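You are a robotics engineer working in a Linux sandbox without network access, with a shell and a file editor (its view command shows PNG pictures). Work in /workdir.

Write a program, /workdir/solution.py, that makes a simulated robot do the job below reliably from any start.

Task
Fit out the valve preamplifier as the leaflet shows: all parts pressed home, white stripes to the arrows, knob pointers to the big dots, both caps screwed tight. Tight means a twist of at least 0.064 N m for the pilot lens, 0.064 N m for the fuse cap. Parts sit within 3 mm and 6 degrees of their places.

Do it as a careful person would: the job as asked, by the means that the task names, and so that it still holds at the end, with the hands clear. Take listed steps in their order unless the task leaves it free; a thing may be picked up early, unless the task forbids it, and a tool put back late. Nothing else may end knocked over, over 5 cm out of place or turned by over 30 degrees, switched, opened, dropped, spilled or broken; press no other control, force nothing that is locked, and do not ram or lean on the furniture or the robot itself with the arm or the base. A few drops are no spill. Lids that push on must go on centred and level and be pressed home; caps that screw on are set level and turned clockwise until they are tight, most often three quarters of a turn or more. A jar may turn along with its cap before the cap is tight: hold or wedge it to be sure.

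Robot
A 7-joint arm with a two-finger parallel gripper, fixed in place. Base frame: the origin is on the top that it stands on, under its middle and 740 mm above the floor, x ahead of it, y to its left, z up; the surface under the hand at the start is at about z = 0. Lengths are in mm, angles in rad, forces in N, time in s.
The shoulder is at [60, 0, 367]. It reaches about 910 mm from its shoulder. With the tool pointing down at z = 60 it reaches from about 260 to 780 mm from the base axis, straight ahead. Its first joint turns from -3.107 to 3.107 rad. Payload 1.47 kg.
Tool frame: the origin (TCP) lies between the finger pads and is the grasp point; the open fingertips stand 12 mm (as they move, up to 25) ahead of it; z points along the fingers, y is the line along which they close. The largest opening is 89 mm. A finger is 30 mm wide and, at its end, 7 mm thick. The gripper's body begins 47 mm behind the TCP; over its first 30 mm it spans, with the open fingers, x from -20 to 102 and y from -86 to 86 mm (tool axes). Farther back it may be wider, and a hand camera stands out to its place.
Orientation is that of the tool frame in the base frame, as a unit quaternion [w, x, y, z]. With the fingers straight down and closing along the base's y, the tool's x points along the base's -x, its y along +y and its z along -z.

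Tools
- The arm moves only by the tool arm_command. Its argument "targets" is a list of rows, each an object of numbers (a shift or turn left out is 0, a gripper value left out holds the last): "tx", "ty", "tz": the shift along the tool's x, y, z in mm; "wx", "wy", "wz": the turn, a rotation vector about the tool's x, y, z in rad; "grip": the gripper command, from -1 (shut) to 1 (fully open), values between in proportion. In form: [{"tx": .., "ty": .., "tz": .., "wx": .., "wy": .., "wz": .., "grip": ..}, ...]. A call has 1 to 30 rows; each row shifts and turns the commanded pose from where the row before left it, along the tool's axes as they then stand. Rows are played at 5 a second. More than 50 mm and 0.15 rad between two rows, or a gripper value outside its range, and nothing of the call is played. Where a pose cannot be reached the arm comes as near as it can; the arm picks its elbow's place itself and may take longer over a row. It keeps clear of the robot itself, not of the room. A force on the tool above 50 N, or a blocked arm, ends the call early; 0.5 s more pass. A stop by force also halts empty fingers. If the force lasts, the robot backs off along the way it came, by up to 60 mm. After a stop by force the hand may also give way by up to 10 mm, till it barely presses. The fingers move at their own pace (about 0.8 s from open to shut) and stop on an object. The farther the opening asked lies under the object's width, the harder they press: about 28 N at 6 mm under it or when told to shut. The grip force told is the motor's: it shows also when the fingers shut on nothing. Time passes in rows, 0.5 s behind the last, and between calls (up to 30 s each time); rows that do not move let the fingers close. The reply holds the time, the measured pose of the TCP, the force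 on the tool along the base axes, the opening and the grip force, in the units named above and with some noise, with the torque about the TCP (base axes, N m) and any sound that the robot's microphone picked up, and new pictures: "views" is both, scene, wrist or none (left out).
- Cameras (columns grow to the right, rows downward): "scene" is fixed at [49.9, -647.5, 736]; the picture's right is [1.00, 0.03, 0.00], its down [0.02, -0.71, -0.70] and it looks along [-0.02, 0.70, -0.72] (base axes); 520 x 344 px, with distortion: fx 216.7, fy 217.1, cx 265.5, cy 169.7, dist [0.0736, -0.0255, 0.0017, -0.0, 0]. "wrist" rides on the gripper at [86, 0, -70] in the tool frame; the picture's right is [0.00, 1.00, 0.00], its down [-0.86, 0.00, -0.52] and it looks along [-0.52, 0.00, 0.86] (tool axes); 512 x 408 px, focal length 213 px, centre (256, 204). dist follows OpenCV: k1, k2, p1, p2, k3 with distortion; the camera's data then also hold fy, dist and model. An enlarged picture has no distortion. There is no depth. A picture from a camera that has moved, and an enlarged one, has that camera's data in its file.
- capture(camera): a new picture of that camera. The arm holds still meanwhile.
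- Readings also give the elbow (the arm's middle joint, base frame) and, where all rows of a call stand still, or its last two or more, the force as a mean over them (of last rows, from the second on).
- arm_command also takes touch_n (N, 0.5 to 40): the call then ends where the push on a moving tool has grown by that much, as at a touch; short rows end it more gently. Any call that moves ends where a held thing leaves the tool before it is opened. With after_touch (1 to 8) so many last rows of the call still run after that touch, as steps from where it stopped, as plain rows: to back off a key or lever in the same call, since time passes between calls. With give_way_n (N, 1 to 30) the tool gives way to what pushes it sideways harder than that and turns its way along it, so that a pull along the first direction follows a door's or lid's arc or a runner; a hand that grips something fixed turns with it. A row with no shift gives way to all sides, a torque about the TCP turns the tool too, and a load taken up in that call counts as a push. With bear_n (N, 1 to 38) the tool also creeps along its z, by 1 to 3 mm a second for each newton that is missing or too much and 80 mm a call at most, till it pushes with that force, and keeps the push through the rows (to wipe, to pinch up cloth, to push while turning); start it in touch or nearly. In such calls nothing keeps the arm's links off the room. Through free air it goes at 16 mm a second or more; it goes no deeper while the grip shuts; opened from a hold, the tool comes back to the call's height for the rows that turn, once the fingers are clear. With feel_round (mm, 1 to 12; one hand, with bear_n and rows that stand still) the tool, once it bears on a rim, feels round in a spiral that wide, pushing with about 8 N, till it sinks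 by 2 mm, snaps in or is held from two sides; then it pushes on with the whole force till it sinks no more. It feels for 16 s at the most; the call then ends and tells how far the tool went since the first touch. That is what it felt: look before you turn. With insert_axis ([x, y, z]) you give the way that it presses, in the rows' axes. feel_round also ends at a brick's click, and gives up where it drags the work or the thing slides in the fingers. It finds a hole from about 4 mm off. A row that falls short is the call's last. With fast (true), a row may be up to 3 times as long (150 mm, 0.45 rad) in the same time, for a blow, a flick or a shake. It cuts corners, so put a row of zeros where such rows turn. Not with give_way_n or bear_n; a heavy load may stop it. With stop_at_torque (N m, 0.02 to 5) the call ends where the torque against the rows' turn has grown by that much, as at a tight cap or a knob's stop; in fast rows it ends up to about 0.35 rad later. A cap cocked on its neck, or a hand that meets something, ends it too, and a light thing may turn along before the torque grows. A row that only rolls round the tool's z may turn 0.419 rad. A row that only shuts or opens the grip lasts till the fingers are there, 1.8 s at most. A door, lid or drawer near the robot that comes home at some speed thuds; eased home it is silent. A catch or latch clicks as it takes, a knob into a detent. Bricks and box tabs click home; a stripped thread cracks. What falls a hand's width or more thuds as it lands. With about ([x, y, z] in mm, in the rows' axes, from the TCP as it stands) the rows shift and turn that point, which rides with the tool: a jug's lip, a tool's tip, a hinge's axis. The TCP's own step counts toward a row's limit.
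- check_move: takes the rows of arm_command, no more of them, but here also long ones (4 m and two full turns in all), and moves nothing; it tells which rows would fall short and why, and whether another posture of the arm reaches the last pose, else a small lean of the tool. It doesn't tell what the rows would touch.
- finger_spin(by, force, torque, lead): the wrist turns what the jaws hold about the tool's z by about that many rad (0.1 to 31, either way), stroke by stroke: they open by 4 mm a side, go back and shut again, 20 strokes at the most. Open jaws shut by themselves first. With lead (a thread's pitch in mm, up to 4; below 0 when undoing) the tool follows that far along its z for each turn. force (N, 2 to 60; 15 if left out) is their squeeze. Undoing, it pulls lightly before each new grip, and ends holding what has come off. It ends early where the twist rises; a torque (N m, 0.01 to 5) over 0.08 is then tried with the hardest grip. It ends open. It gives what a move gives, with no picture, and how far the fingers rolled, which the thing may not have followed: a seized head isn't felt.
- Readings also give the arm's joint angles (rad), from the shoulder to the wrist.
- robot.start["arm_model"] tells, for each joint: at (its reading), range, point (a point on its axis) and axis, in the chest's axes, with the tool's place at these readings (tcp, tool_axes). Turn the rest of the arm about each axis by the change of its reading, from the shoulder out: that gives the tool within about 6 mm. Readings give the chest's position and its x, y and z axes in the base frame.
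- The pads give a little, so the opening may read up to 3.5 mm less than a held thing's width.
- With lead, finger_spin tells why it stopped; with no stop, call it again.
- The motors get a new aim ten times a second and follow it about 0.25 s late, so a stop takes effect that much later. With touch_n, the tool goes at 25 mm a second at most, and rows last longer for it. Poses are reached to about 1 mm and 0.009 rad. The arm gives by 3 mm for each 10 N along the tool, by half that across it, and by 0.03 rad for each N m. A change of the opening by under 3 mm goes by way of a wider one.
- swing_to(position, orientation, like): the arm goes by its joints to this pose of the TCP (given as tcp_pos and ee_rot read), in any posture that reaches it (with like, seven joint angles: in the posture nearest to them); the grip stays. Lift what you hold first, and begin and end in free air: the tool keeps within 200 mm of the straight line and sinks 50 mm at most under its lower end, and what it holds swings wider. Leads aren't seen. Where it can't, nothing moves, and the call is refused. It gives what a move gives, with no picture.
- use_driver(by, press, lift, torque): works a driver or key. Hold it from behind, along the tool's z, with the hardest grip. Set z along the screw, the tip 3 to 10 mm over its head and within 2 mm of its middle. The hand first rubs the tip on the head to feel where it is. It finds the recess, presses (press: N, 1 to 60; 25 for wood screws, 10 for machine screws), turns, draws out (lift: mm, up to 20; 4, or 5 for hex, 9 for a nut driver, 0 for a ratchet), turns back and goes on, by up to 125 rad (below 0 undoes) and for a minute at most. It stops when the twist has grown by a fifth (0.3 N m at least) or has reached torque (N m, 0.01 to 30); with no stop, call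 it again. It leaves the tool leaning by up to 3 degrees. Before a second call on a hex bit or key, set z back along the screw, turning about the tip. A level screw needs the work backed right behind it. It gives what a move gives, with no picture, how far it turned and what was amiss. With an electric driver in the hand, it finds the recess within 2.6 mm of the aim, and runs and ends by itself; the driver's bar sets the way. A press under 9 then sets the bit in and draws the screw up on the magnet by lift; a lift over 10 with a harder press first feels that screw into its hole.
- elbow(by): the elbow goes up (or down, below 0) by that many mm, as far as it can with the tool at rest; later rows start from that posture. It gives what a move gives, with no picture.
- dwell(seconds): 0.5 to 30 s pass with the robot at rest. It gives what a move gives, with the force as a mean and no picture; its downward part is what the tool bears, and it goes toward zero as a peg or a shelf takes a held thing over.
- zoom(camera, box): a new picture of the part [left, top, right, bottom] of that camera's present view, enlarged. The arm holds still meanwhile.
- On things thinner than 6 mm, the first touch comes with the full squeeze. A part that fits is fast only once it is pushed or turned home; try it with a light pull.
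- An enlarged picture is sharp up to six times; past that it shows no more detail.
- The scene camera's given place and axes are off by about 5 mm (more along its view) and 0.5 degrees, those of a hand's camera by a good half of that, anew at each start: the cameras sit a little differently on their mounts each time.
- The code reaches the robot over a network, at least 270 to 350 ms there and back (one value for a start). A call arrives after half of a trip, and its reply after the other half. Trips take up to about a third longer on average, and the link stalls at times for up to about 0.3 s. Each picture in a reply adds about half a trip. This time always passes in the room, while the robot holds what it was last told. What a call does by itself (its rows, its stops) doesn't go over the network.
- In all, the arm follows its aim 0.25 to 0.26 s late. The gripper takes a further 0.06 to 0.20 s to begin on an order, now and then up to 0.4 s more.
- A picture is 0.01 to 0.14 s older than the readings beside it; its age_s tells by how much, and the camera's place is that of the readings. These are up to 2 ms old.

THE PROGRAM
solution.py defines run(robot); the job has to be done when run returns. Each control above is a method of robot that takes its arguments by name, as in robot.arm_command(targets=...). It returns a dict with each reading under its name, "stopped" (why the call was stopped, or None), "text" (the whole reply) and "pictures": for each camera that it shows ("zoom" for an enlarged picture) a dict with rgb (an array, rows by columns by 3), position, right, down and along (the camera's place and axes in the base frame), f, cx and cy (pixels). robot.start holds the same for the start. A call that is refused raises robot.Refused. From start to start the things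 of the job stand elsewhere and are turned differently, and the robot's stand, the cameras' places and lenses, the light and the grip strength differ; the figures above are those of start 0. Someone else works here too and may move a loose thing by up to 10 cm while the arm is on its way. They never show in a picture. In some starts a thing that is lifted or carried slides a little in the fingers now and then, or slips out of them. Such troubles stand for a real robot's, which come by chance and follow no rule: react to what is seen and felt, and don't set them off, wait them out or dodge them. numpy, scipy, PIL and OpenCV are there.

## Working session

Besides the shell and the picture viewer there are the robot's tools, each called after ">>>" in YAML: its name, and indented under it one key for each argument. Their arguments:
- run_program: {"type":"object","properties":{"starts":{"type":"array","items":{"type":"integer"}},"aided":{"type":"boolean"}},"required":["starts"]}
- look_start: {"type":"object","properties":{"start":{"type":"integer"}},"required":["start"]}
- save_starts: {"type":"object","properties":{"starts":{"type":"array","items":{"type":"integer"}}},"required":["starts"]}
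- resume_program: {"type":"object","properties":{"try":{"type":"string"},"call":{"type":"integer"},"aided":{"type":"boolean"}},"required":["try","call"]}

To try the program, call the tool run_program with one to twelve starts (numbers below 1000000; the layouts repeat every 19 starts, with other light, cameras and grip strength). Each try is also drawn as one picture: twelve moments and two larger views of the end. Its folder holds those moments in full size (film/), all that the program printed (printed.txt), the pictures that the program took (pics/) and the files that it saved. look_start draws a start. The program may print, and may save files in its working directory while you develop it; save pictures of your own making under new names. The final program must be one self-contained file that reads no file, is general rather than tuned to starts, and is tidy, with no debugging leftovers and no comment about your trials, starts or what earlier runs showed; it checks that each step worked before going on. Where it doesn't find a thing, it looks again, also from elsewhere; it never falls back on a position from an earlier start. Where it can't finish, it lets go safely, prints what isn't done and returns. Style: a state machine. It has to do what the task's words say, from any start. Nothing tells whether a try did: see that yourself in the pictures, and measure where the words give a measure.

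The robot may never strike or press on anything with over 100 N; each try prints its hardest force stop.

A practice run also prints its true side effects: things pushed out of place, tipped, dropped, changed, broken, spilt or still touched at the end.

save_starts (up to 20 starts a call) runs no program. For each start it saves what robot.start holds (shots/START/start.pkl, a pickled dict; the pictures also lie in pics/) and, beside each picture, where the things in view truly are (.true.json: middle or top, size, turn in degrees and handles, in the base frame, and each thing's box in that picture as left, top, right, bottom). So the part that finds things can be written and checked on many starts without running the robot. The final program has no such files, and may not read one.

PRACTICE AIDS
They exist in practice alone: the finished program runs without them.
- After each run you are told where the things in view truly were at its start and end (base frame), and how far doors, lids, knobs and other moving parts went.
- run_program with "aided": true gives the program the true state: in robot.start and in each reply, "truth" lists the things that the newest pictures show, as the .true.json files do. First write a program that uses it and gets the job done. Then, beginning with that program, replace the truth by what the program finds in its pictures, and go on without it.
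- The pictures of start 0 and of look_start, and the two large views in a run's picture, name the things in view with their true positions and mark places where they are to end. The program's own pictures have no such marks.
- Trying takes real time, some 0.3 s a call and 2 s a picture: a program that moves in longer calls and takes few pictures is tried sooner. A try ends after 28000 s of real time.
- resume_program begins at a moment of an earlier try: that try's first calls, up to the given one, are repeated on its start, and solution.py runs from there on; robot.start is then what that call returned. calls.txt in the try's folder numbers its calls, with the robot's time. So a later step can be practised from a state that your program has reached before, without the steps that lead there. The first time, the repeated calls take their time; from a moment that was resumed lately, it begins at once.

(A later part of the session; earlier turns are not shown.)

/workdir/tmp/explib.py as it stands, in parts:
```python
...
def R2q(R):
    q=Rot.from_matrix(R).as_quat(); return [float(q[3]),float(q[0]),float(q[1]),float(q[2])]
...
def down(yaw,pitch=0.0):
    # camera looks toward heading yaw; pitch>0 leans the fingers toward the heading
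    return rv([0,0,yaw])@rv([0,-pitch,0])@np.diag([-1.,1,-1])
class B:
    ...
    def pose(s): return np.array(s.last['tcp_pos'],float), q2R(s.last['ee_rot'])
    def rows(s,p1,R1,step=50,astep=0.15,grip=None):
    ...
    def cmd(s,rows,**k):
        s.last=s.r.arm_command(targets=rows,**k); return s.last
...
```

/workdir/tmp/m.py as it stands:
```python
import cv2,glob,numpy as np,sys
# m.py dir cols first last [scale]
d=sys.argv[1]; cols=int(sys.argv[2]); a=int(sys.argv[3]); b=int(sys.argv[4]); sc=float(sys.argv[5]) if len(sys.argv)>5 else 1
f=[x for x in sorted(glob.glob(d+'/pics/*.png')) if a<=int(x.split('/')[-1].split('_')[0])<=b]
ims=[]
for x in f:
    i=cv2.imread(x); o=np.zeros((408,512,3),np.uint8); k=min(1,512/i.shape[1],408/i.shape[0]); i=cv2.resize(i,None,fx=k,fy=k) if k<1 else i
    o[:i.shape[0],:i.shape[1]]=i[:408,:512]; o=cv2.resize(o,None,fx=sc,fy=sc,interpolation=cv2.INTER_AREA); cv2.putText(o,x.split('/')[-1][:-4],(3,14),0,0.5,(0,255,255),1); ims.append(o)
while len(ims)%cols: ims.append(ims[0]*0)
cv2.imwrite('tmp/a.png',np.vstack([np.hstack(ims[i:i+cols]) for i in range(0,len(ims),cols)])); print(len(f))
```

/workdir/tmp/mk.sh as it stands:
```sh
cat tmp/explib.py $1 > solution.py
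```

View /workdir/tmp/a.png

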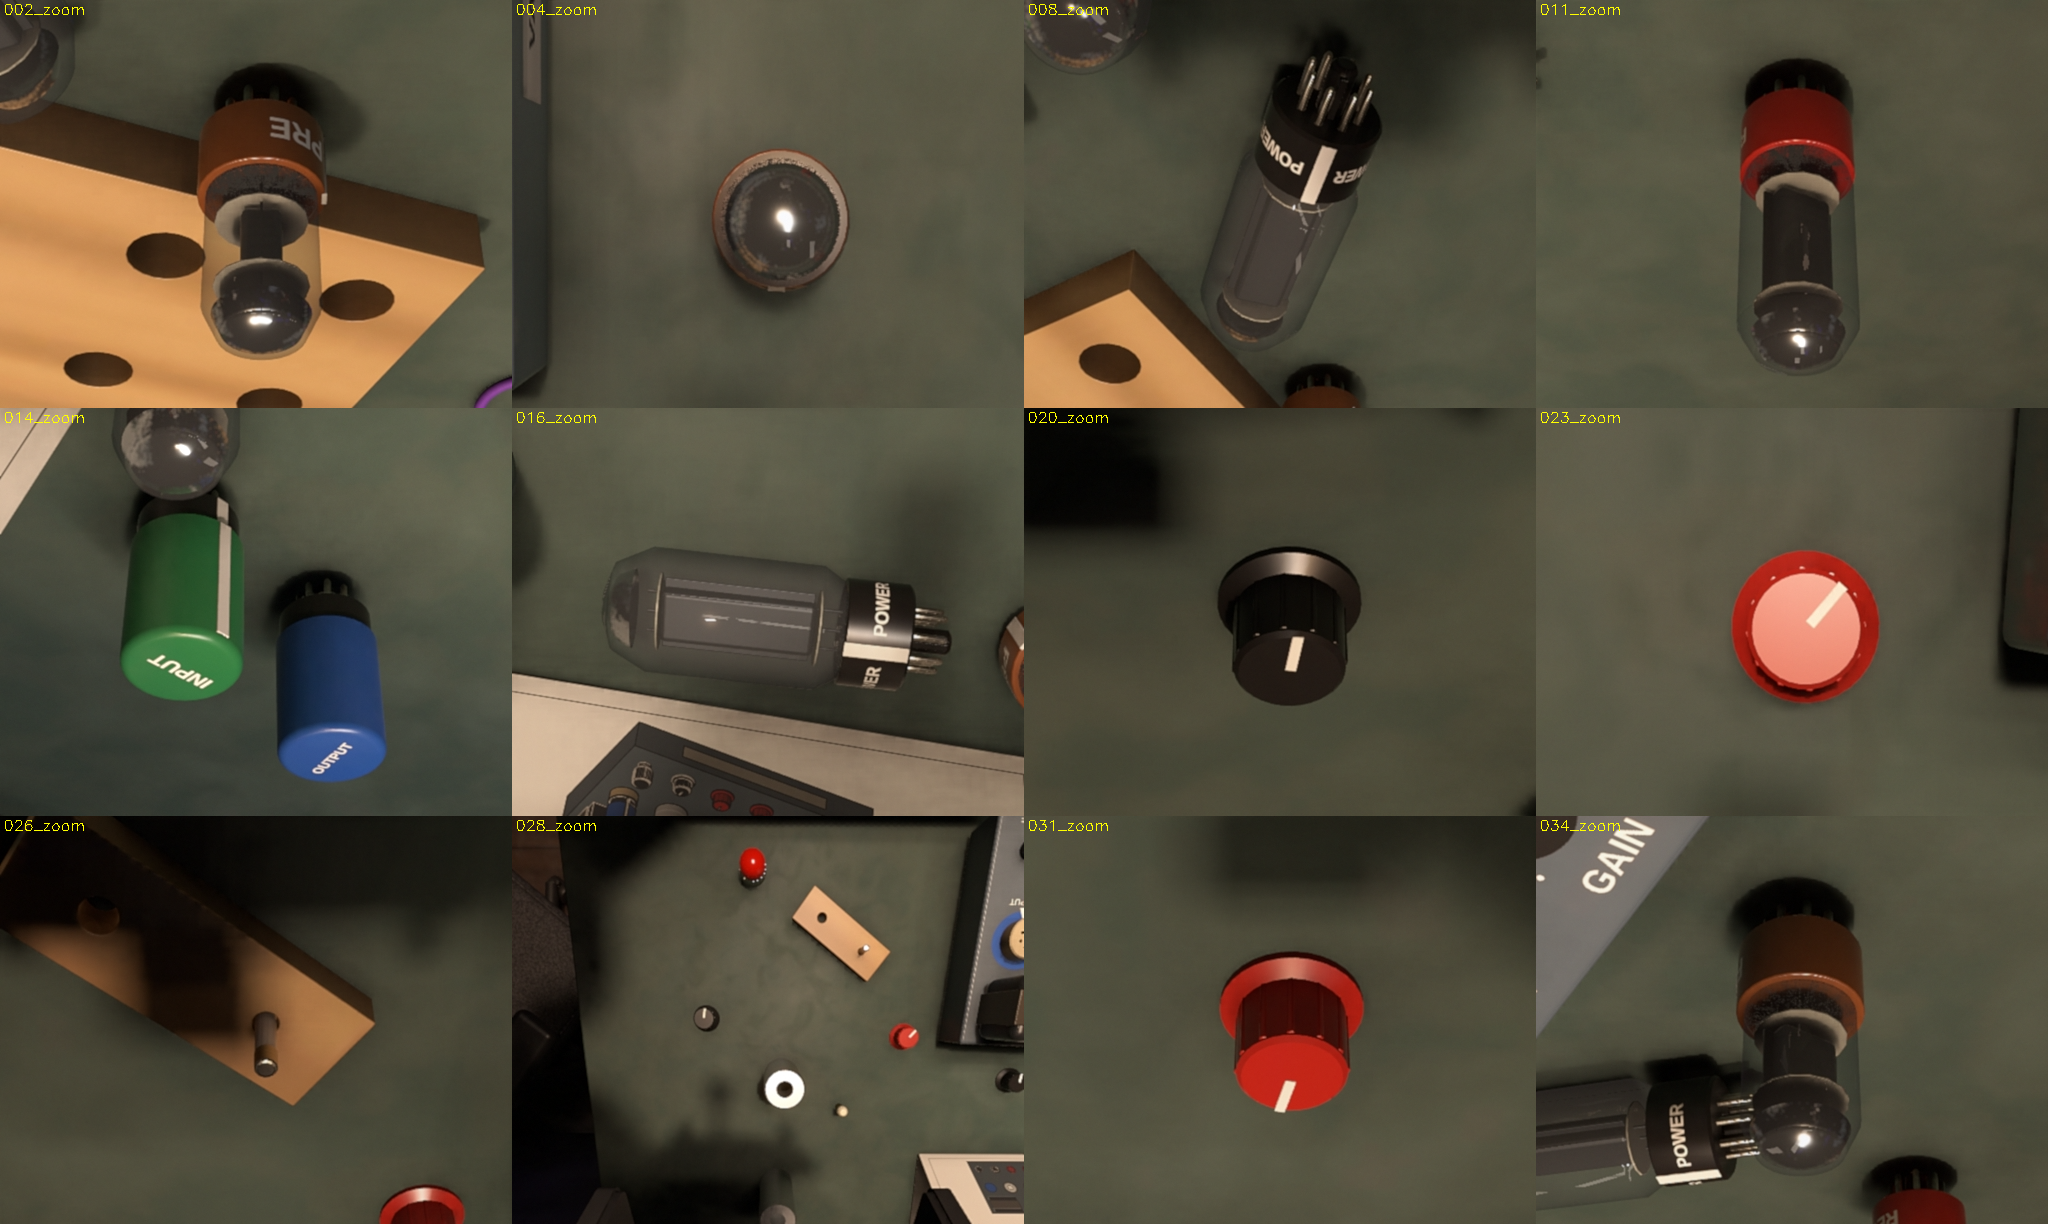

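```bash
cd /workdir; which gcc g++ cc clang; cat > tmp/e1.py <<'E'
import json,time,os
def run(robot):
    b=B(robot); T={}; t0=time.time()
    def add(r):
        for t in r.get('truth',[]): T[t['name']+str(t['centre'])]=t
    add(robot.start)
    for x in (0,130,260):
        for y in (0,172):
            add(robot.zoom(camera='scene',box=[x,y,x+260,y+172]))
    json.dump(list(T.values()),open('truth.json','w'))
    print(len(T),time.time()-t0,os.getcwd(),os.cpu_count())
E
sh tmp/mk.sh tmp/e1.py
```

```text
which: no gcc in (/usr/local/sbin:/usr/local/bin:/usr/sbin:/usr/bin:/sbin:/bin)
which: no g++ in (/usr/local/sbin:/usr/local/bin:/usr/sbin:/usr/bin:/sbin:/bin)
which: no cc in (/usr/local/sbin:/usr/local/bin:/usr/sbin:/usr/bin:/sbin:/bin)
which: no clang in (/usr/local/sbin:/usr/local/bin:/usr/sbin:/usr/bin:/sbin:/bin)
```

>>> run_program:
  starts: [3,21]
  aided: true

```text
start 3: the program ran to its end; ended at 4 s after 6 calls; force stops 0; side effects: none; picture: runs/005_start3/film.png
truly, at the start (base frame, mm): preamplifier chassis middle [488.0, -177.0, 56.0], turned 180.0 degrees; cartridge fuse middle [274.0, 33.0, 16.0], turned -7.0 degrees; short glass valve middle [802.0, 8.0, 39.0], turned -166.0 degrees; short glass valve middle [692.0, 94.0, 39.0], turned 151.0 degrees; short glass valve middle [830.0, -249.0, 45.0], turned -17.0 degrees; tall glass valve middle [806.0, -339.0, 19.0], turned 100.0 degrees; tall glass valve middle [502.0, -334.0, 19.0], turned 67.0 degrees; rectifier glass valve middle [877.0, -42.0, 47.0], turned -114.0 degrees; input transformer middle [611.0, -337.0, 35.0], turned 133.0 degrees; output transformer middle [621.0, 75.0, 35.0], turned -109.0 degrees; valve shield middle [222.0, -235.0,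 43.0], turned -164.0 degrees; valve shield middle [358.0, -334.0, 43.0], turned -142.0 degrees; valve shield middle [228.0, -465.0, 43.0], turned -89.0 degrees; pointer knob middle [165.0, -77.0, 10.0], turned 57.0 degrees; pointer knob middle [359.0, -23.0, 10.0], turned 63.0 degrees; pointer knob middle [493.0, 49.0, 10.0], turned -137.0 degrees
truly, at the end (base frame, mm): preamplifier chassis middle [488.0, -177.0, 56.0], turned 180.0 degrees; cartridge fuse middle [274.0, 33.0, 16.0], turned -7.0 degrees; short glass valve middle [802.0, 8.0, 39.0], turned -166.0 degrees; short glass valve middle [692.0, 94.0, 39.0], turned 151.0 degrees; short glass valve middle [830.0, -249.0, 45.0], turned -17.0 degrees; tall glass valve middle [806.0, -339.0, 19.0], turned 100.0 degrees; tall glass valve middle [502.0, -334.0, 19.0], turned 67.0 degrees; rectifier glass valve middle [877.0, -42.0, 47.0], turned -114.0 degrees; input transformer middle [611.0, -337.0, 35.0], turned 133.0 degrees; output transformer middle [621.0, 75.0, 35.0], turned -109.0 degrees; valve shield middle [222.0, -235.0, 43.0], turned -164.0 degrees; valve shield middle [358.0, -334.0, 43.0], turned -142.0 degrees; valve shield middle [228.0, -465.0, 43.0], turned -89.0 degrees; pointer knob middle [165.0, -77.0, 10.0], turned 57.0 degrees; pointer knob middle [359.0, -23.0, 10.0], turned 63.0 degrees; pointer knob middle [493.0, 49.0, 10.0], turned -137.0 degrees
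16 8.239974975585938 /workdir/runs/005_start3 2

start 21: the program ran to its end; ended at 4 s after 6 calls; force stops 0; side effects: none; picture: runs/005_start21/film.png
truly, at the start (base frame, mm): preamplifier chassis middle [255.0, 355.0, 56.0], turned -92.0 degrees; short glass valve middle [151.0, 684.0, 39.0], turned -158.0 degrees; short glass valve middle [441.0, 584.0, 39.0], turned -23.0 degrees; short glass valve middle [102.0, 485.0, 39.0], turned 177.0 degrees; tall glass valve middle [447.0, 499.0, 19.0], turned -176.0 degrees; tall glass valve middle [112.0, 587.0, 19.0], turned -46.0 degrees; rectifier glass valve middle [-1.0, 579.0, 47.0], turned 149.0 degrees; input transformer middle [485.0, 654.0, 35.0], turned -73.0 degrees; output transformer middle [470.0, 719.0, 35.0], turned -148.0 degrees; valve shield middle [422.0, 395.0, 43.0], turned -165.0 degrees; valve shield middle [389.0, 14.0, 43.0], turned -49.0 degrees; valve shield middle [524.0, 9.0, 43.0], turned 132.0 degrees; pointer knob middle [326.0, -69.0, 10.0], turned 81.0 degrees; pointer knob middle [46.0, 383.0, 10.0], turned -14.0 degrees; pointer knob middle [345.0, 148.0, 10.0], turned 49.0 degrees; pointer knob middle [393.0, 275.0, 10.0], turned 85.0 degrees
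truly, at the end (base frame, mm): preamplifier chassis middle [255.0, 355.0, 56.0], turned -92.0 degrees; short glass valve middle [151.0, 684.0, 39.0], turned -158.0 degrees; short glass valve middle [441.0, 584.0, 39.0], turned -23.0 degrees; short glass valve middle [102.0, 485.0, 39.0], turned 177.0 degrees; tall glass valve middle [447.0, 499.0, 19.0], turned -176.0 degrees; tall glass valve middle [112.0, 587.0, 19.0], turned -46.0 degrees; rectifier glass valve middle [-1.0, 579.0, 47.0], turned 149.0 degrees; input transformer middle [485.0, 654.0, 35.0], turned -73.0 degrees; output transformer middle [470.0, 719.0, 35.0], turned -148.0 degrees; valve shield middle [422.0, 395.0, 43.0], turned -165.0 degrees; valve shield middle [389.0, 14.0, 43.0], turned -49.0 degrees; valve shield middle [524.0, 9.0, 43.0], turned 132.0 degrees; pointer knob middle [326.0, -69.0, 10.0], turned 81.0 degrees; pointer knob middle [46.0, 383.0, 10.0], turned -14.0 degrees; pointer knob middle [345.0, 148.0, 10.0], turned 49.0 degrees; pointer knob middle [393.0, 275.0, 10.0], turned 85.0 degrees
17 8.525852680206299 /workdir/runs/005_start21 2
```

```bash
cd /workdir; ls runs/*; python3 -c "
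import json,glob
for f in sorted(glob.glob('runs/*/truth.json')):
    print(f)
    for t in json.load(open(f)):
        if 'glass' not in t['name'] and 'knob' not in t['name']: print('  ',*t.values())
"
```

```text
runs/002_start2:
calls.txt
film
film.png
pics
printed.txt
solution.py

runs/003_start2:
calls.txt
film
film.png
pics
printed.txt
solution.py

runs/004_start2:
calls.txt
film
film.png
pics
printed.txt
solution.py

runs/005_start21:
calls.txt
film
film.png
pics
printed.txt
solution.py
truth.json

runs/005_start3:
calls.txt
film
film.png
pics
printed.txt
solution.py
truth.json
runs/005_start21/truth.json
   preamplifier chassis [255.0, 355.0, 56.0] [330.0, 200.0, 111.0] -92.0 0 [0.0, 111.0]
   input transformer [485.0, 654.0, 35.0] [35.0, 35.0, 70.0] -73.0 0 [0.0, 70.0]
   output transformer [470.0, 719.0, 35.0] [35.0, 35.0, 70.0] -148.0 0 [0.0, 70.0]
   valve shield [422.0, 395.0, 43.0] [40.0, 39.0, 86.0] -165.0 0 [0.0, 86.0]
   valve shield [389.0, 14.0, 43.0] [40.0, 39.0, 86.0] -49.0 0 [0.0, 86.0]
   valve shield [524.0, 9.0, 43.0] [40.0, 39.0, 86.0] 132.0 0 [0.0, 86.0]
   cartridge fuse [259.0, 93.0, 16.0] [6.0, 6.0, 32.0] 53.0 0 [0.0, 32.0]
runs/005_start3/truth.json
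   preamplifier chassis [488.0, -177.0, 56.0] [330.0, 200.0, 111.0] 180.0 0 [0.0, 111.0]
   cartridge fuse [274.0, 33.0, 16.0] [6.0, 6.0, 32.0] -7.0 0 [0.0, 32.0]
   input transformer [611.0, -337.0, 35.0] [35.0, 35.0, 70.0] 133.0 0 [0.0, 70.0]
   output transformer [621.0, 75.0, 35.0] [35.0, 35.0, 70.0] -109.0 0 [0.0, 70.0]
   valve shield [222.0, -235.0, 43.0] [40.0, 39.0, 86.0] -164.0 0 [0.0, 86.0]
   valve shield [358.0, -334.0, 43.0] [40.0, 39.0, 86.0] -142.0 0 [0.0, 86.0]
   valve shield [228.0, -465.0, 43.0] [40.0, 39.0, 86.0] -89.0 0 [0.0, 86.0]
```

```bash
cd /workdir; cat > tmp/e1.py <<'E'
import json,time,os
def run(robot):
    b=B(robot); r=np.radians
    def show(tag,p=None,R=None):
        P,Q=b.pose(); s=''
        if p is not None: s=' err %s %.3f'%(np.round(P-p,1),Rot.from_matrix(Q.T@R).magnitude())
        print(tag,'t',b.last['t'],np.round(np.degrees(b.last['joint angles'])).astype(int),b.last['elbow'],b.last['stopped'],s)
    def go(p,R,tag=''):
        t0=time.time(); b.go(np.array(p,float),R); show(tag+' %.2fs'%(time.time()-t0),np.array(p),R)
    show('start')
    go([450,0,330],down(r(60)))
    for h in (40,20,10,0,-10,-20,-30,-40):
        go([450,0,330],down(r(h)),'h%d'%h)
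    print(b.last['text'])
    for h in (0,60,120,180):
        go([450,0,330],down(r(h)),'h%d'%h)
    for i in range(3):
        b.cmd([dict(tx=0)]); print(b.last['tcp_pos'],b.last['ee_rot'])
    for i in range(3):
        b.cmd([dict(tx=0.3)]); print(b.last['tcp_pos'],b.last['ee_rot'])
    go([450,0,330],down(r(90)))
    for x in (350,300,270,240,210,180):
        go([x,0,200],down(r(90)),'x%d'%x)
    print(b.last['text'])
    for x in (450,600,700,750,780):
        go([x,0,200],down(r(90)),'x%d'%x)
    go([650,0,250],down(r(90)))
    for x in (400,300,260,240,220,200,180,160):
      for h in (90,180,30):
        R=down(r(h)); rows=b.rows(np.array([x,60,20.]),R,1000,3)
        print(x,h,robot.check_move(targets=rows)['text'].replace('\n',' ')[:230])
E
sh tmp/mk.sh tmp/e1.py
```

```text
(no output)
```

>>> run_program:
  starts: [3]

```text
start 3: the program ran to its end; ended at 61 s after 56 calls; force stops 0; side effects: none; picture: runs/006_start3/film.png
truly, at the start (base frame, mm): preamplifier chassis middle [488.0, -177.0, 56.0], turned 180.0 degrees; cartridge fuse middle [274.0, 33.0, 16.0], turned -7.0 degrees; short glass valve middle [802.0, 8.0, 39.0], turned -166.0 degrees; short glass valve middle [692.0, 94.0, 39.0], turned 151.0 degrees; short glass valve middle [830.0, -249.0, 45.0], turned -17.0 degrees; tall glass valve middle [806.0, -339.0, 19.0], turned 100.0 degrees; tall glass valve middle [502.0, -334.0, 19.0], turned 67.0 degrees; rectifier glass valve middle [877.0, -42.0, 47.0], turned -114.0 degrees; input transformer middle [611.0, -337.0, 35.0], turned 133.0 degrees; output transformer middle [621.0, 75.0, 35.0], turned -109.0 degrees; valve shield middle [222.0, -235.0, 43.0], turned -164.0 degrees; valve shield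 middle [358.0, -334.0, 43.0], turned -142.0 degrees; valve shield middle [228.0, -465.0, 43.0], turned -89.0 degrees; pointer knob middle [165.0, -77.0, 10.0], turned 57.0 degrees; pointer knob middle [359.0, -23.0, 10.0], turned 63.0 degrees; pointer knob middle [493.0, 49.0, 10.0], turned -137.0 degrees
truly, at the end (base frame, mm): preamplifier chassis middle [488.0, -177.0, 56.0], turned 180.0 degrees; cartridge fuse middle [274.0, 33.0, 16.0], turned -7.0 degrees; short glass valve middle [802.0, 8.0, 39.0], turned -166.0 degrees; short glass valve middle [692.0, 94.0, 39.0], turned 151.0 degrees; short glass valve middle [830.0, -249.0, 45.0], turned -17.0 degrees; tall glass valve middle [502.0, -334.0, 19.0], turned 67.0 degrees; rectifier glass valve middle [877.0, -42.0, 47.0], turned -114.0 degrees; input transformer middle [611.0, -337.0, 35.0], turned 133.0 degrees; output transformer middle [621.0, 75.0, 35.0], turned -109.0 degrees; valve shield middle [222.0, -235.0, 43.0], turned -164.0 degrees; valve shield middle [358.0, -334.0, 43.0], turned -142.0 degrees; valve shield middle [228.0, -465.0, 43.0], turned -89.0 degrees; pointer knob middle [165.0, -77.0, 10.0], turned 57.0 degrees; pointer knob middle [359.0, -23.0, 10.0], turned 63.0 degrees; pointer knob middle [493.0, 49.0, 10.0], turned -137.0 degrees; pointer knob middle [44.0, -236.0, 10.0], turned 35.0 degrees

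400 180 every row is in reach
400 30 every row is in reach
300 90 every row is in reach
300 180 every row is in reach
300 30 every row is in reach
260 90 every row is in reach
260 180 every row is in reach
260 30 every row is in reach
240 90 every row is in reach
240 180 every row is in reach
240 30 every row is in reach
220 90 would fall short: row 1 (row 1: the arm would meet the robot's body; short by 8.0 mm and 0.0 rad; no clear posture reaches the last pose from here; it does with the tool turned by [-0.192, 0.192, 0.0] rad about the base axes)
220 180 every row is in reach
220 30 would fall short: row 1 (row 1: the arm would meet the robot's body; short by 25.0 mm and 0.052 rad; no clear posture reaches the last pose from here; it does with the tool turned by [-0.14, 0.227, 0.0] rad about the base axes)
200 90 would fall short: row 1 (row 1: the arm would meet the robot's body; short by 29.0 mm and 0.0 rad; no clear posture reaches the last pose from here; it does with the tool turned by [-0.367, 0.367, 0.0] rad about the base axes)
200 180 every row is in reach
200 30 would fall short: row 1 (row 1: the arm would meet the robot's body; short by 47.0 mm and 0.087 rad; no clear posture reaches the last pose from here; it does with the tool turned by [-0.506, 0.14, 0.0] rad about the base axes)
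180 90 would fall short: row 1 (row 1: the arm would meet the robot's body; short by 47.0 mm and 0.0 rad; no clear posture reaches the last pose from here)
180 180 would fall short: row 1 (row 1: the arm would meet the robot's body; short by 6.0 mm and 0.017 rad; no clear posture reaches the last pose from here; it does with the tool turned by [-0.192, 0.192, 0.0] rad about the base axes)
180 30 would fall short: row 1 (row 1: the arm would meet the robot's body; short by 69.0 mm and 0.122 rad; no clear posture reaches the last pose from here; it does with the tool turned by [-0.262, 0.454, 0.0] rad about the base axes)
160 90 would fall short: row 1 (row 1: the arm would meet the robot's body; short by 65.0 mm and 0.0 rad; no clear posture reaches the last pose from here)
160 180 would fall short: row 1 (row 1: the arm would meet the robot's body; short by 68.0 mm and 0.192 rad; no clear posture reaches the last pose from here; it does with the tool turned by [-0.192, 0.192, 0.0] rad about the base axes)
160 30 would fall short: row 1 (row 1: the arm would meet the robot's body; short by 84.0 mm and 0.157 rad; no clear posture reaches the last pose from here)
```

```bash
cd /workdir; head -c 5500 runs/006_start3/printed.txt
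```

```text
start t 0.0 [-33  -7   0 119   0  68 146] [73.2, -9.7, 664.9] None 
 1.81s t 2.3 [-14 -15  13 132   4  63 117] [35.1, 17.2, 667.1] None  err [ 0.4  0.7 -0.7] 0.002
h40 1.17s t 3.9 [-17 -16  15 132   5  63 136] [36.1, 21.5, 663.5] None  err [-1.2 -1.3  0.3] 0.004
h20 1.32s t 5.3 [-19 -16  18 132   5  63 156] [31.1, 25.3, 662.5] None  err [1.  0.2 0.4] 0.004
h10 1.74s t 6.7 [-20 -16  19 133   6  63 166] [33.8, 28.5, 661.2] None  err [ 0.1  0.2 -0.1] 0.011
h0 1.21s t 8.0 [-21 -16  20 132   6  63 175] [36.9, 27.0, 662.0] None  err [0.2 0.2 0.1] 0.006
h-10 1.11s t 9.3 [-50 -22  45 132  17  65 175] [37.6, 81.4, 649.2] None  err [-0.7  0.4  0. ] 0.005
h-20 1.32s t 10.8 [-69 -32  59 131  29  70 175] [50.7, 143.9, 630.5] None  err [ 0.  -0.2 -0.8] 0.006
h-30 1.84s t 12.2 [-80 -46  64 129  41  78 175] [73.5, 201.7, 587.7] None  err [ 0.4 -0.8  0.5] 0.005
h-40 1.20s t 13.5 [-90 -63  64 127  53  91 175] [107.9, 245.6, 520.2] None  err [0.  0.1 0.5] 0.006
t: 13.5
tcp_pos: [450.0, 0.1, 330.5]
ee_rot: [0.002, 0.34, 0.94, -0.001]
ft_force: [-0.4, 0.8, 0.2]
moment: [-0.03, -0.01, 0.0]
width: 88.8
grip_force: 0.0
joint angles: [-1.578, -1.093, 1.122, 2.224, 0.93, 1.593, 3.058]
elbow: [107.9, 245.6, 520.2]
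joints allow a turn about the tool's z of: [0.175, -6.283]
chest position: [-0.1, 0.0, 366.8]
chest axes: [[1.0, 0.0, 0.0], [0.0, 1.0, 0.0], [0.0, 0.0, 1.0]]
h0 1.60s t 15.4 [-86 -54  65 128  48  85 140] [91.3, 226.5, 555.9] None  err [-0.1  0.7 -0.2] 0.007
h60 2.01s t 17.9 [-78 -42  63 129  38  76  88] [68.3, 182.3, 600.6] None  err [ 0.4 -0.6  0. ] 0.009
h120 2.83s t 20.5 [-65 -30  56 131  26  69  37] [47.1, 127.9, 636.1] None  err [-0.5  0.5 -0.3] 0.010
h180 2.17s t 23.0 [-52 -23  47 132  19  66 -16] [39.4, 89.0, 651.2] None  err [-0.1  0.1  0.1] 0.006
[450.0, -0.1, 330.4] [-0.002, 1.0, -0.002, 0.002]
[449.9, -0.1, 330.3] [-0.002, 1.0, -0.002, 0.002]
[449.9, -0.1, 330.3] [-0.002, 1.0, -0.002, 0.002]
[451.0, 0.0, 330.3] [-0.002, 1.0, -0.002, 0.002]
[450.9, 0.1, 330.3] [-0.002, 1.0, -0.002, 0.002]
[450.9, 0.1, 330.3] [-0.002, 1.0, -0.002, 0.002]
 3.05s t 32.7 [-71 -35  60 130  32  72  63] [52.4, 153.6, 622.3] None  err [0.2 0.  0.2] 0.003
x350 1.56s t 34.5 [-57 -43  61 160  46  56  55] [1.7, 178.0, 598.9] None  err [-1.  -0.9  1. ] 0.003
x300 1.43s t 36.1 [-43 -50  50 169  44  58  57] [-60.7, 172.0, 579.7] None  err [ 0.6 -0.2 -0.3] 0.004
x270 1.72s t 37.5 [-31 -56  40 175  38  60  62] [-111.5, 143.0, 563.9] None  err [0.3 0.6 0.1] 0.008
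x240 1.45s t 39.1 [-15 -62  22 181  22  62  75] [-163.7, 80.1, 546.3] None  err [-0.1 -0.3 -1.2] 0.002
x210 1.00s t 40.2 [-16 -63  23 181  23  63  74] [-166.4, 83.2, 540.8] None  err [28.1  0.3 -0.1] 0.004
x180 1.00s t 41.3 [-16 -63  23 181  23  63  74] [-164.6, 82.7, 542.9] None  err [58.1  0.4  0. ] 0.005
t: 41.3
tcp_pos: [238.1, 0.4, 200.0]
ee_rot: [-0.001, -0.706, 0.708, 0.002]
ft_force: [-0.7, -0.6, -0.2]
moment: [0.01, -0.04, 0.0]
width: 88.8
grip_force: 0.2
joint angles: [-0.271, -1.108, 0.398, 3.157, 0.401, 1.098, 1.297]
elbow: [-164.6, 82.7, 542.9]
out of reach, approached as far as the arm can: row 1 (row 1: the arm would meet the robot's body; short by 29.0 mm and 0.0 rad)
joints allow a turn about the tool's z of: [0.0, -4.363]
chest position: [-0.1, 0.0, 366.8]
chest axes: [[1.0, 0.0, 0.0], [0.0, 1.0, 0.0], [0.0, 0.0, 1.0]]
x450 1.97s t 43.2 [-35  -4  36 144   3  39  88] [95.8, 12.6, 659.2] None  err [-0.9 -0.4 -0.2] 0.004
x600 1.51s t 45.1 [-30  26  33 110 -18  50 103] [219.4, -57.7, 614.7] None  err [ 0.7  0.5 -0.2] 0.003
x700 1.21s t 46.6 [-19  44  28  79 -21  62 101] [292.7, -56.0, 543.9] None  err [0.1 0.9 0.3] 0.008
x750 1.61s t 48.0 [-13  56  25  58 -22  71  99] [327.4, -37.0, 492.2] None  err [-0.9 -0.1  1.1] 0.001
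x780 1.24s t 49.3 [ -6  71  23  28 -21  83  95] [353.0, -10.2, 418.2] None  err [-0.5  0.3 -0.5] 0.004
 1.50s t 51.1 [-26  30  32  94 -18  61 101] [240.8, -53.6, 597.1] None  err [-0.2 -0.2 -0.7] 0.005
400 90 every row is in reach
400 180 every row is in reach
400 30 every row is in reach
300 90 every row is in reach
300 180 every row is in reach
300 30 every row is in reach
260 90 every row is in reach
260 180 every row is in reach
260 30 every row is in reach
240 90 every row is in reach
240 180 every row is in reach
240 30 every row is in reach
220 90 would fall short: row 1 (row 1: the arm would meet the robot's body; short by 8.0 mm and 0.0 rad; no clear posture reaches the last pose from here; it does with the tool turned by [-0.192, 0.192, 0.0] rad about the base axes)
220 180 every row is in reach
220 30 would fall short: row 1 (row 1: the arm would meet the robot's body; short by 25.0 mm and 0.052 rad; no clear posture reaches the last pose from here; it does with the tool turned by [-0.14, 0.227, 0.0] rad about the base axes)
200 90 would fall short: row 1 (row 1: the arm would meet the robot's body; short by 29.0 mm and 0.0 rad; no clear posture reaches the last pose from here; it does with the tool turned by [-0.367, 0.367, 0.0] rad about the base axes)
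200 180 every row is in reach
200 30 would fall short: row 1 (row 1: the arm would meet the robot's body; short by 47.0 mm and 0.087 rad; no clear posture reaches the last pose from here; it does with the tool turned by [-0.506, 0.14, 0.0] rad about the base axes)
180 90 would fall short: row 1 (row 1: the arm would meet the robot's body; short by 47.0 mm and 0.0 rad; no clear posture reaches the last pose from here)
180 180 would fall short: row 1 (row 1: the arm would meet the robot's 
```

```bash
cd /workdir
cat > tmp/e1.py <<'E'
import json,time,os
def run(robot):
    b=B(robot); r=np.radians; T={}
    def add(r):
        for t in r.get('truth',[]): T[t['name']+str(t['centre'])]=t
    add(robot.start)
    def at(az,rad,z): return np.array([60+rad*np.cos(r(az)),rad*np.sin(r(az)),z])
    p,R=b.pose(); az0=np.degrees(np.arctan2(p[1],p[0]-60))
    def path(keys):
        rows=[]; keep=b.last
        for az,rad,z,rel in keys:
            rows+=b.rows(at(az,rad,z),down(r(az+rel)))
            b.last=dict(tcp_pos=at(az,rad,z),ee_rot=R2q(down(r(az+rel))))
        b.last=keep
        for i in range(0,len(rows),30): b.cmd(rows[i:i+30])
    h0=np.degrees(np.arctan2(-R[1,0],-R[0,0])); rel0=(h0-az0)%360
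    print(az0,h0,rel0,robot.start['joint angles'])
    n=8
    path([(az0+(-120-az0)*k/n,420,340,rel0+(90-rel0)*k/n) for k in range(1,n+1)])
    for az in range(-120,91,30):
        path([(az,420,340,90)]); add(robot.capture(camera='wrist'))
    path([(100,390,340,150),(110,360,340,210),(120,330,340,270)])
    for az in range(120,-91,-30):
        path([(az,330,340,270)]); add(robot.capture(camera='wrist'))
    json.dump(list(T.values()),open('truth.json','w'))
E
sh tmp/mk.sh tmp/e1.py
```

```text
(no output)
```

>>> run_program:
  starts: [0,3,6]
  aided: true

```text
start 0: the program ran to its end; ended at 52 s after 34 calls; force stops 0; side effects: none; picture: runs/007_start0/film.png
truly, at the start (base frame, mm): preamplifier chassis middle [437.0, 162.0, 56.0], turned 137.0 degrees; short glass valve middle [801.0, 371.0, 15.0], turned -37.0 degrees; short glass valve middle [491.0, 317.0, 15.0], turned 47.0 degrees; short glass valve middle [712.0, 89.0, 39.0], turned 74.0 degrees; tall glass valve middle [854.0, 274.0, 19.0], turned 178.0 degrees; tall glass valve middle [795.0, 200.0, 18.0], turned 0.0 degrees; rectifier glass valve middle [649.0, 70.0, 47.0], turned -49.0 degrees; input transformer middle [741.0, 426.0, 18.0], turned -50.0 degrees; output transformer middle [439.0, 375.0, 35.0], turned 67.0 degrees; valve shield middle [576.0, -30.0, 43.0], turned -89.0 degrees; valve shield middle [309.0, -283.0, 43.0], turned -78.0 degrees; valve shield middle [67.0, -170.0, 43.0], turned -156.0 degrees; pointer knob middle [413.0, -121.0, 10.0], turned 43.0 degrees; pointer knob middle [327.0, -31.0, 10.0], turned 176.0 degrees; pointer knob middle [335.0, -218.0, 10.0], turned -42.0 degrees; pointer knob middle [421.0, -188.0, 10.0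], turned 96.0 degrees
truly, at the end (base frame, mm): preamplifier chassis middle [437.0, 162.0, 56.0], turned 137.0 degrees; cartridge fuse middle [184.0, -2.0, 16.0], turned 41.0 degrees; short glass valve middle [801.0, 371.0, 15.0], turned -37.0 degrees; short glass valve middle [491.0, 317.0, 15.0], turned 47.0 degrees; short glass valve middle [712.0, 89.0, 39.0], turned 74.0 degrees; tall glass valve middle [854.0, 274.0, 19.0], turned 178.0 degrees; tall glass valve middle [795.0, 200.0, 18.0], turned 0.0 degrees; rectifier glass valve middle [649.0, 70.0, 47.0], turned -49.0 degrees; input transformer middle [741.0, 426.0, 18.0], turned -50.0 degrees; output transformer middle [439.0, 375.0, 35.0], turned 67.0 degrees; valve shield middle [576.0, -30.0, 43.0], turned -89.0 degrees; valve shield middle [309.0, -283.0, 43.0], turned -78.0 degrees; valve shield middle [67.0, -170.0, 43.0], turned -156.0 degrees; pointer knob middle [413.0, -121.0, 10.0], turned 43.0 degrees; pointer knob middle [327.0, -31.0, 10.0], turned 176.0 degrees; pointer knob middle [335.0, -218.0, 10.0], turned -42.0 degrees
-28.132305149334158 -0.0 28.132305149334158 [-0.525, -0.028, 0.035, 1.969, 0.002, 1.201, 2.649]

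start 3: the program ran to its end; ended at 52 s after 34 calls; force stops 0; side effects: none; picture: runs/007_start3/film.png
truly, at the start (base frame, mm): preamplifier chassis middle [488.0, -177.0, 56.0], turned 180.0 degrees; cartridge fuse middle [274.0, 33.0, 16.0], turned -7.0 degrees; short glass valve middle [802.0, 8.0, 39.0], turned -166.0 degrees; short glass valve middle [692.0, 94.0, 39.0], turned 151.0 degrees; short glass valve middle [830.0, -249.0, 45.0], turned -17.0 degrees; tall glass valve middle [806.0, -339.0, 19.0], turned 100.0 degrees; tall glass valve middle [502.0, -334.0, 19.0], turned 67.0 degrees; rectifier glass valve middle [877.0, -42.0, 47.0], turned -114.0 degrees; input transformer middle [611.0, -337.0, 35.0], turned 133.0 degrees; output transformer middle [621.0, 75.0, 35.0], turned -109.0 degrees; valve shield middle [222.0, -235.0, 43.0], turned -164.0 degrees; valve shield middle [358.0, -334.0, 43.0], turned -142.0 degrees; valve shield middle [228.0, -465.0, 43.0], turned -89.0 degrees; pointer knob middle [165.0, -77.0, 10.0], turned 57.0 degrees; pointer knob middle [359.0, -23.0, 10.0], turned 63.0 degrees; pointer knob middle [493.0, 49.0, 10.0], turned -137.0 degrees
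truly, at the end (base frame, mm): preamplifier chassis middle [488.0, -177.0, 56.0], turned 180.0 degrees; short glass valve middle [802.0, 8.0, 39.0], turned -166.0 degrees; short glass valve middle [692.0, 94.0, 39.0], turned 151.0 degrees; short glass valve middle [830.0, -249.0, 45.0], turned -17.0 degrees; tall glass valve middle [806.0, -339.0, 19.0], turned 100.0 degrees; tall glass valve middle [502.0, -334.0, 19.0], turned 67.0 degrees; rectifier glass valve middle [877.0, -42.0, 47.0], turned -114.0 degrees; input transformer middle [611.0, -337.0, 35.0], turned 133.0 degrees; output transformer middle [621.0, 75.0, 35.0], turned -109.0 degrees; valve shield middle [222.0, -235.0, 43.0], turned -164.0 degrees; valve shield middle [358.0, -334.0, 43.0], turned -142.0 degrees; valve shield middle [228.0, -465.0, 43.0], turned -89.0 degrees; pointer knob middle [165.0, -77.0, 10.0], turned 57.0 degrees; pointer knob middle [359.0, -23.0, 10.0], turned 63.0 degrees; pointer knob middle [493.0, 49.0, 10.0], turned -137.0 degrees; pointer knob middle [44.0, -236.0, 10.0], turned 35.0 degrees
-33.79516403087376 -0.0 33.79516403087376 [-0.583, -0.124, -0.005, 2.084, 0.0, 1.182, 2.552]

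start 6: the program ran to its end; ended at 56 s after 35 calls; force stops 0; side effects: none; picture: runs/007_start6/film.png
truly, at the start (base frame, mm): preamplifier chassis middle [208.0, 288.0, 56.0], turned -3.0 degrees; cartridge fuse middle [189.0, 120.0, 16.0], turned 85.0 degrees; short glass valve middle [128.0, 435.0, 39.0], turned 152.0 degrees; short glass valve middle [194.0, 690.0, 39.0], turned 56.0 degrees; short glass valve middle [18.0, 617.0, 39.0], turned 60.0 degrees; tall glass valve middle [397.0, 663.0, 19.0], turned -170.0 degrees; tall glass valve middle [370.0, 734.0, 20.0], turned -36.0 degrees; rectifier glass valve middle [275.0, 435.0, 47.0], turned 137.0 degrees; input transformer middle [426.0, 384.0, 35.0], turned -68.0 degrees; output transformer middle [105.0, 548.0, 35.0], turned 132.0 degrees; valve shield middle [389.0, 77.0, 43.0], turned -140.0 degrees; valve shield middle [422.0, 148.0, 43.0], turned 156.0 degrees; valve shield middle [258.0, 126.0, 43.0], turned -26.0 degrees; pointer knob middle [429.0, 291.0, 10.0], turned -84.0 degrees; pointer knob middle [399.0, -55.0, 10.0], turned -154.0 degrees; pointer knob middle [416.0, 220.0, 10.0], turned -80.0 degrees
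truly, at the end (base frame, mm): preamplifier chassis middle [208.0, 288.0, 56.0], turned -3.0 degrees; short glass valve middle [128.0, 435.0, 39.0], turned 152.0 degrees; short glass valve middle [194.0, 690.0, 39.0], turned 56.0 degrees; short glass valve middle [18.0, 617.0, 39.0], turned 60.0 degrees; tall glass valve middle [397.0, 663.0, 19.0], turned -170.0 degrees; tall glass valve middle [370.0, 734.0, 20.0], turned -36.0 degrees; rectifier glass valve middle [275.0, 435.0, 47.0], turned 137.0 degrees; input transformer middle [426.0, 384.0, 35.0], turned -68.0 degrees; output transformer middle [105.0, 548.0, 35.0], turned 132.0 degrees; valve shield middle [389.0, 77.0, 43.0], turned -140.0 degrees; valve shield middle [422.0, 148.0, 43.0], turned 156.0 degrees; valve shield middle [258.0, 126.0, 43.0], turned -26.0 degrees; pointer knob middle [429.0, 291.0, 10.0], turned -84.0 degrees; pointer knob middle [399.0, -55.0, 10.0], turned -154.0 degrees; pointer knob middle [416.0, 220.0, 10.0], turned -80.0 degrees; pointer knob middle [480.0, -65.0, 10.0], turned 179.0 degrees
86.55819976195987 -0.0 273.4418002380401 [1.417, 0.175, 0.099, 1.874, -0.019, 1.094, -1.618]
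```

```bash
cd /workdir; ls -l --time-style=full-iso runs/007*/truth.json; python3 -c "
import json,glob
for f in sorted(glob.glob('runs/007*/truth.json')):
    print(f)
    for t in json.load(open(f)):
        if not any(k in t['name'] for k in ['glass','knob','shield','transf']): print('  ',*t.values())
"; python3 tmp/m.py runs/007_start0 4 1 99 0.8
```

```text
-rw-r--r-- 1 agent agent 2407 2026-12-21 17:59:14.740981394 +0000 runs/007_start0/truth.json
-rw-r--r-- 1 agent agent 2408 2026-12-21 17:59:05.323986258 +0000 runs/007_start3/truth.json
-rw-r--r-- 1 agent agent 2403 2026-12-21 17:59:11.870386779 +0000 runs/007_start6/truth.json
runs/007_start0/truth.json
   preamplifier chassis [437.0, 162.0, 56.0] [330.0, 200.0, 111.0] 137.0 0 [0.0, 111.0]
   cartridge fuse [184.0, -2.0, 16.0] [6.0, 6.0, 32.0] 41.0 0 [0.0, 32.0]
runs/007_start3/truth.json
   preamplifier chassis [488.0, -177.0, 56.0] [330.0, 200.0, 111.0] 180.0 0 [0.0, 111.0]
   cartridge fuse [274.0, 33.0, 16.0] [6.0, 6.0, 32.0] -7.0 0 [0.0, 32.0]
runs/007_start6/truth.json
   preamplifier chassis [208.0, 288.0, 56.0] [330.0, 200.0, 111.0] -3.0 0 [0.0, 111.0]
   cartridge fuse [189.0, 120.0, 16.0] [6.0, 6.0, 32.0] 85.0 0 [0.0, 32.0]
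16
```

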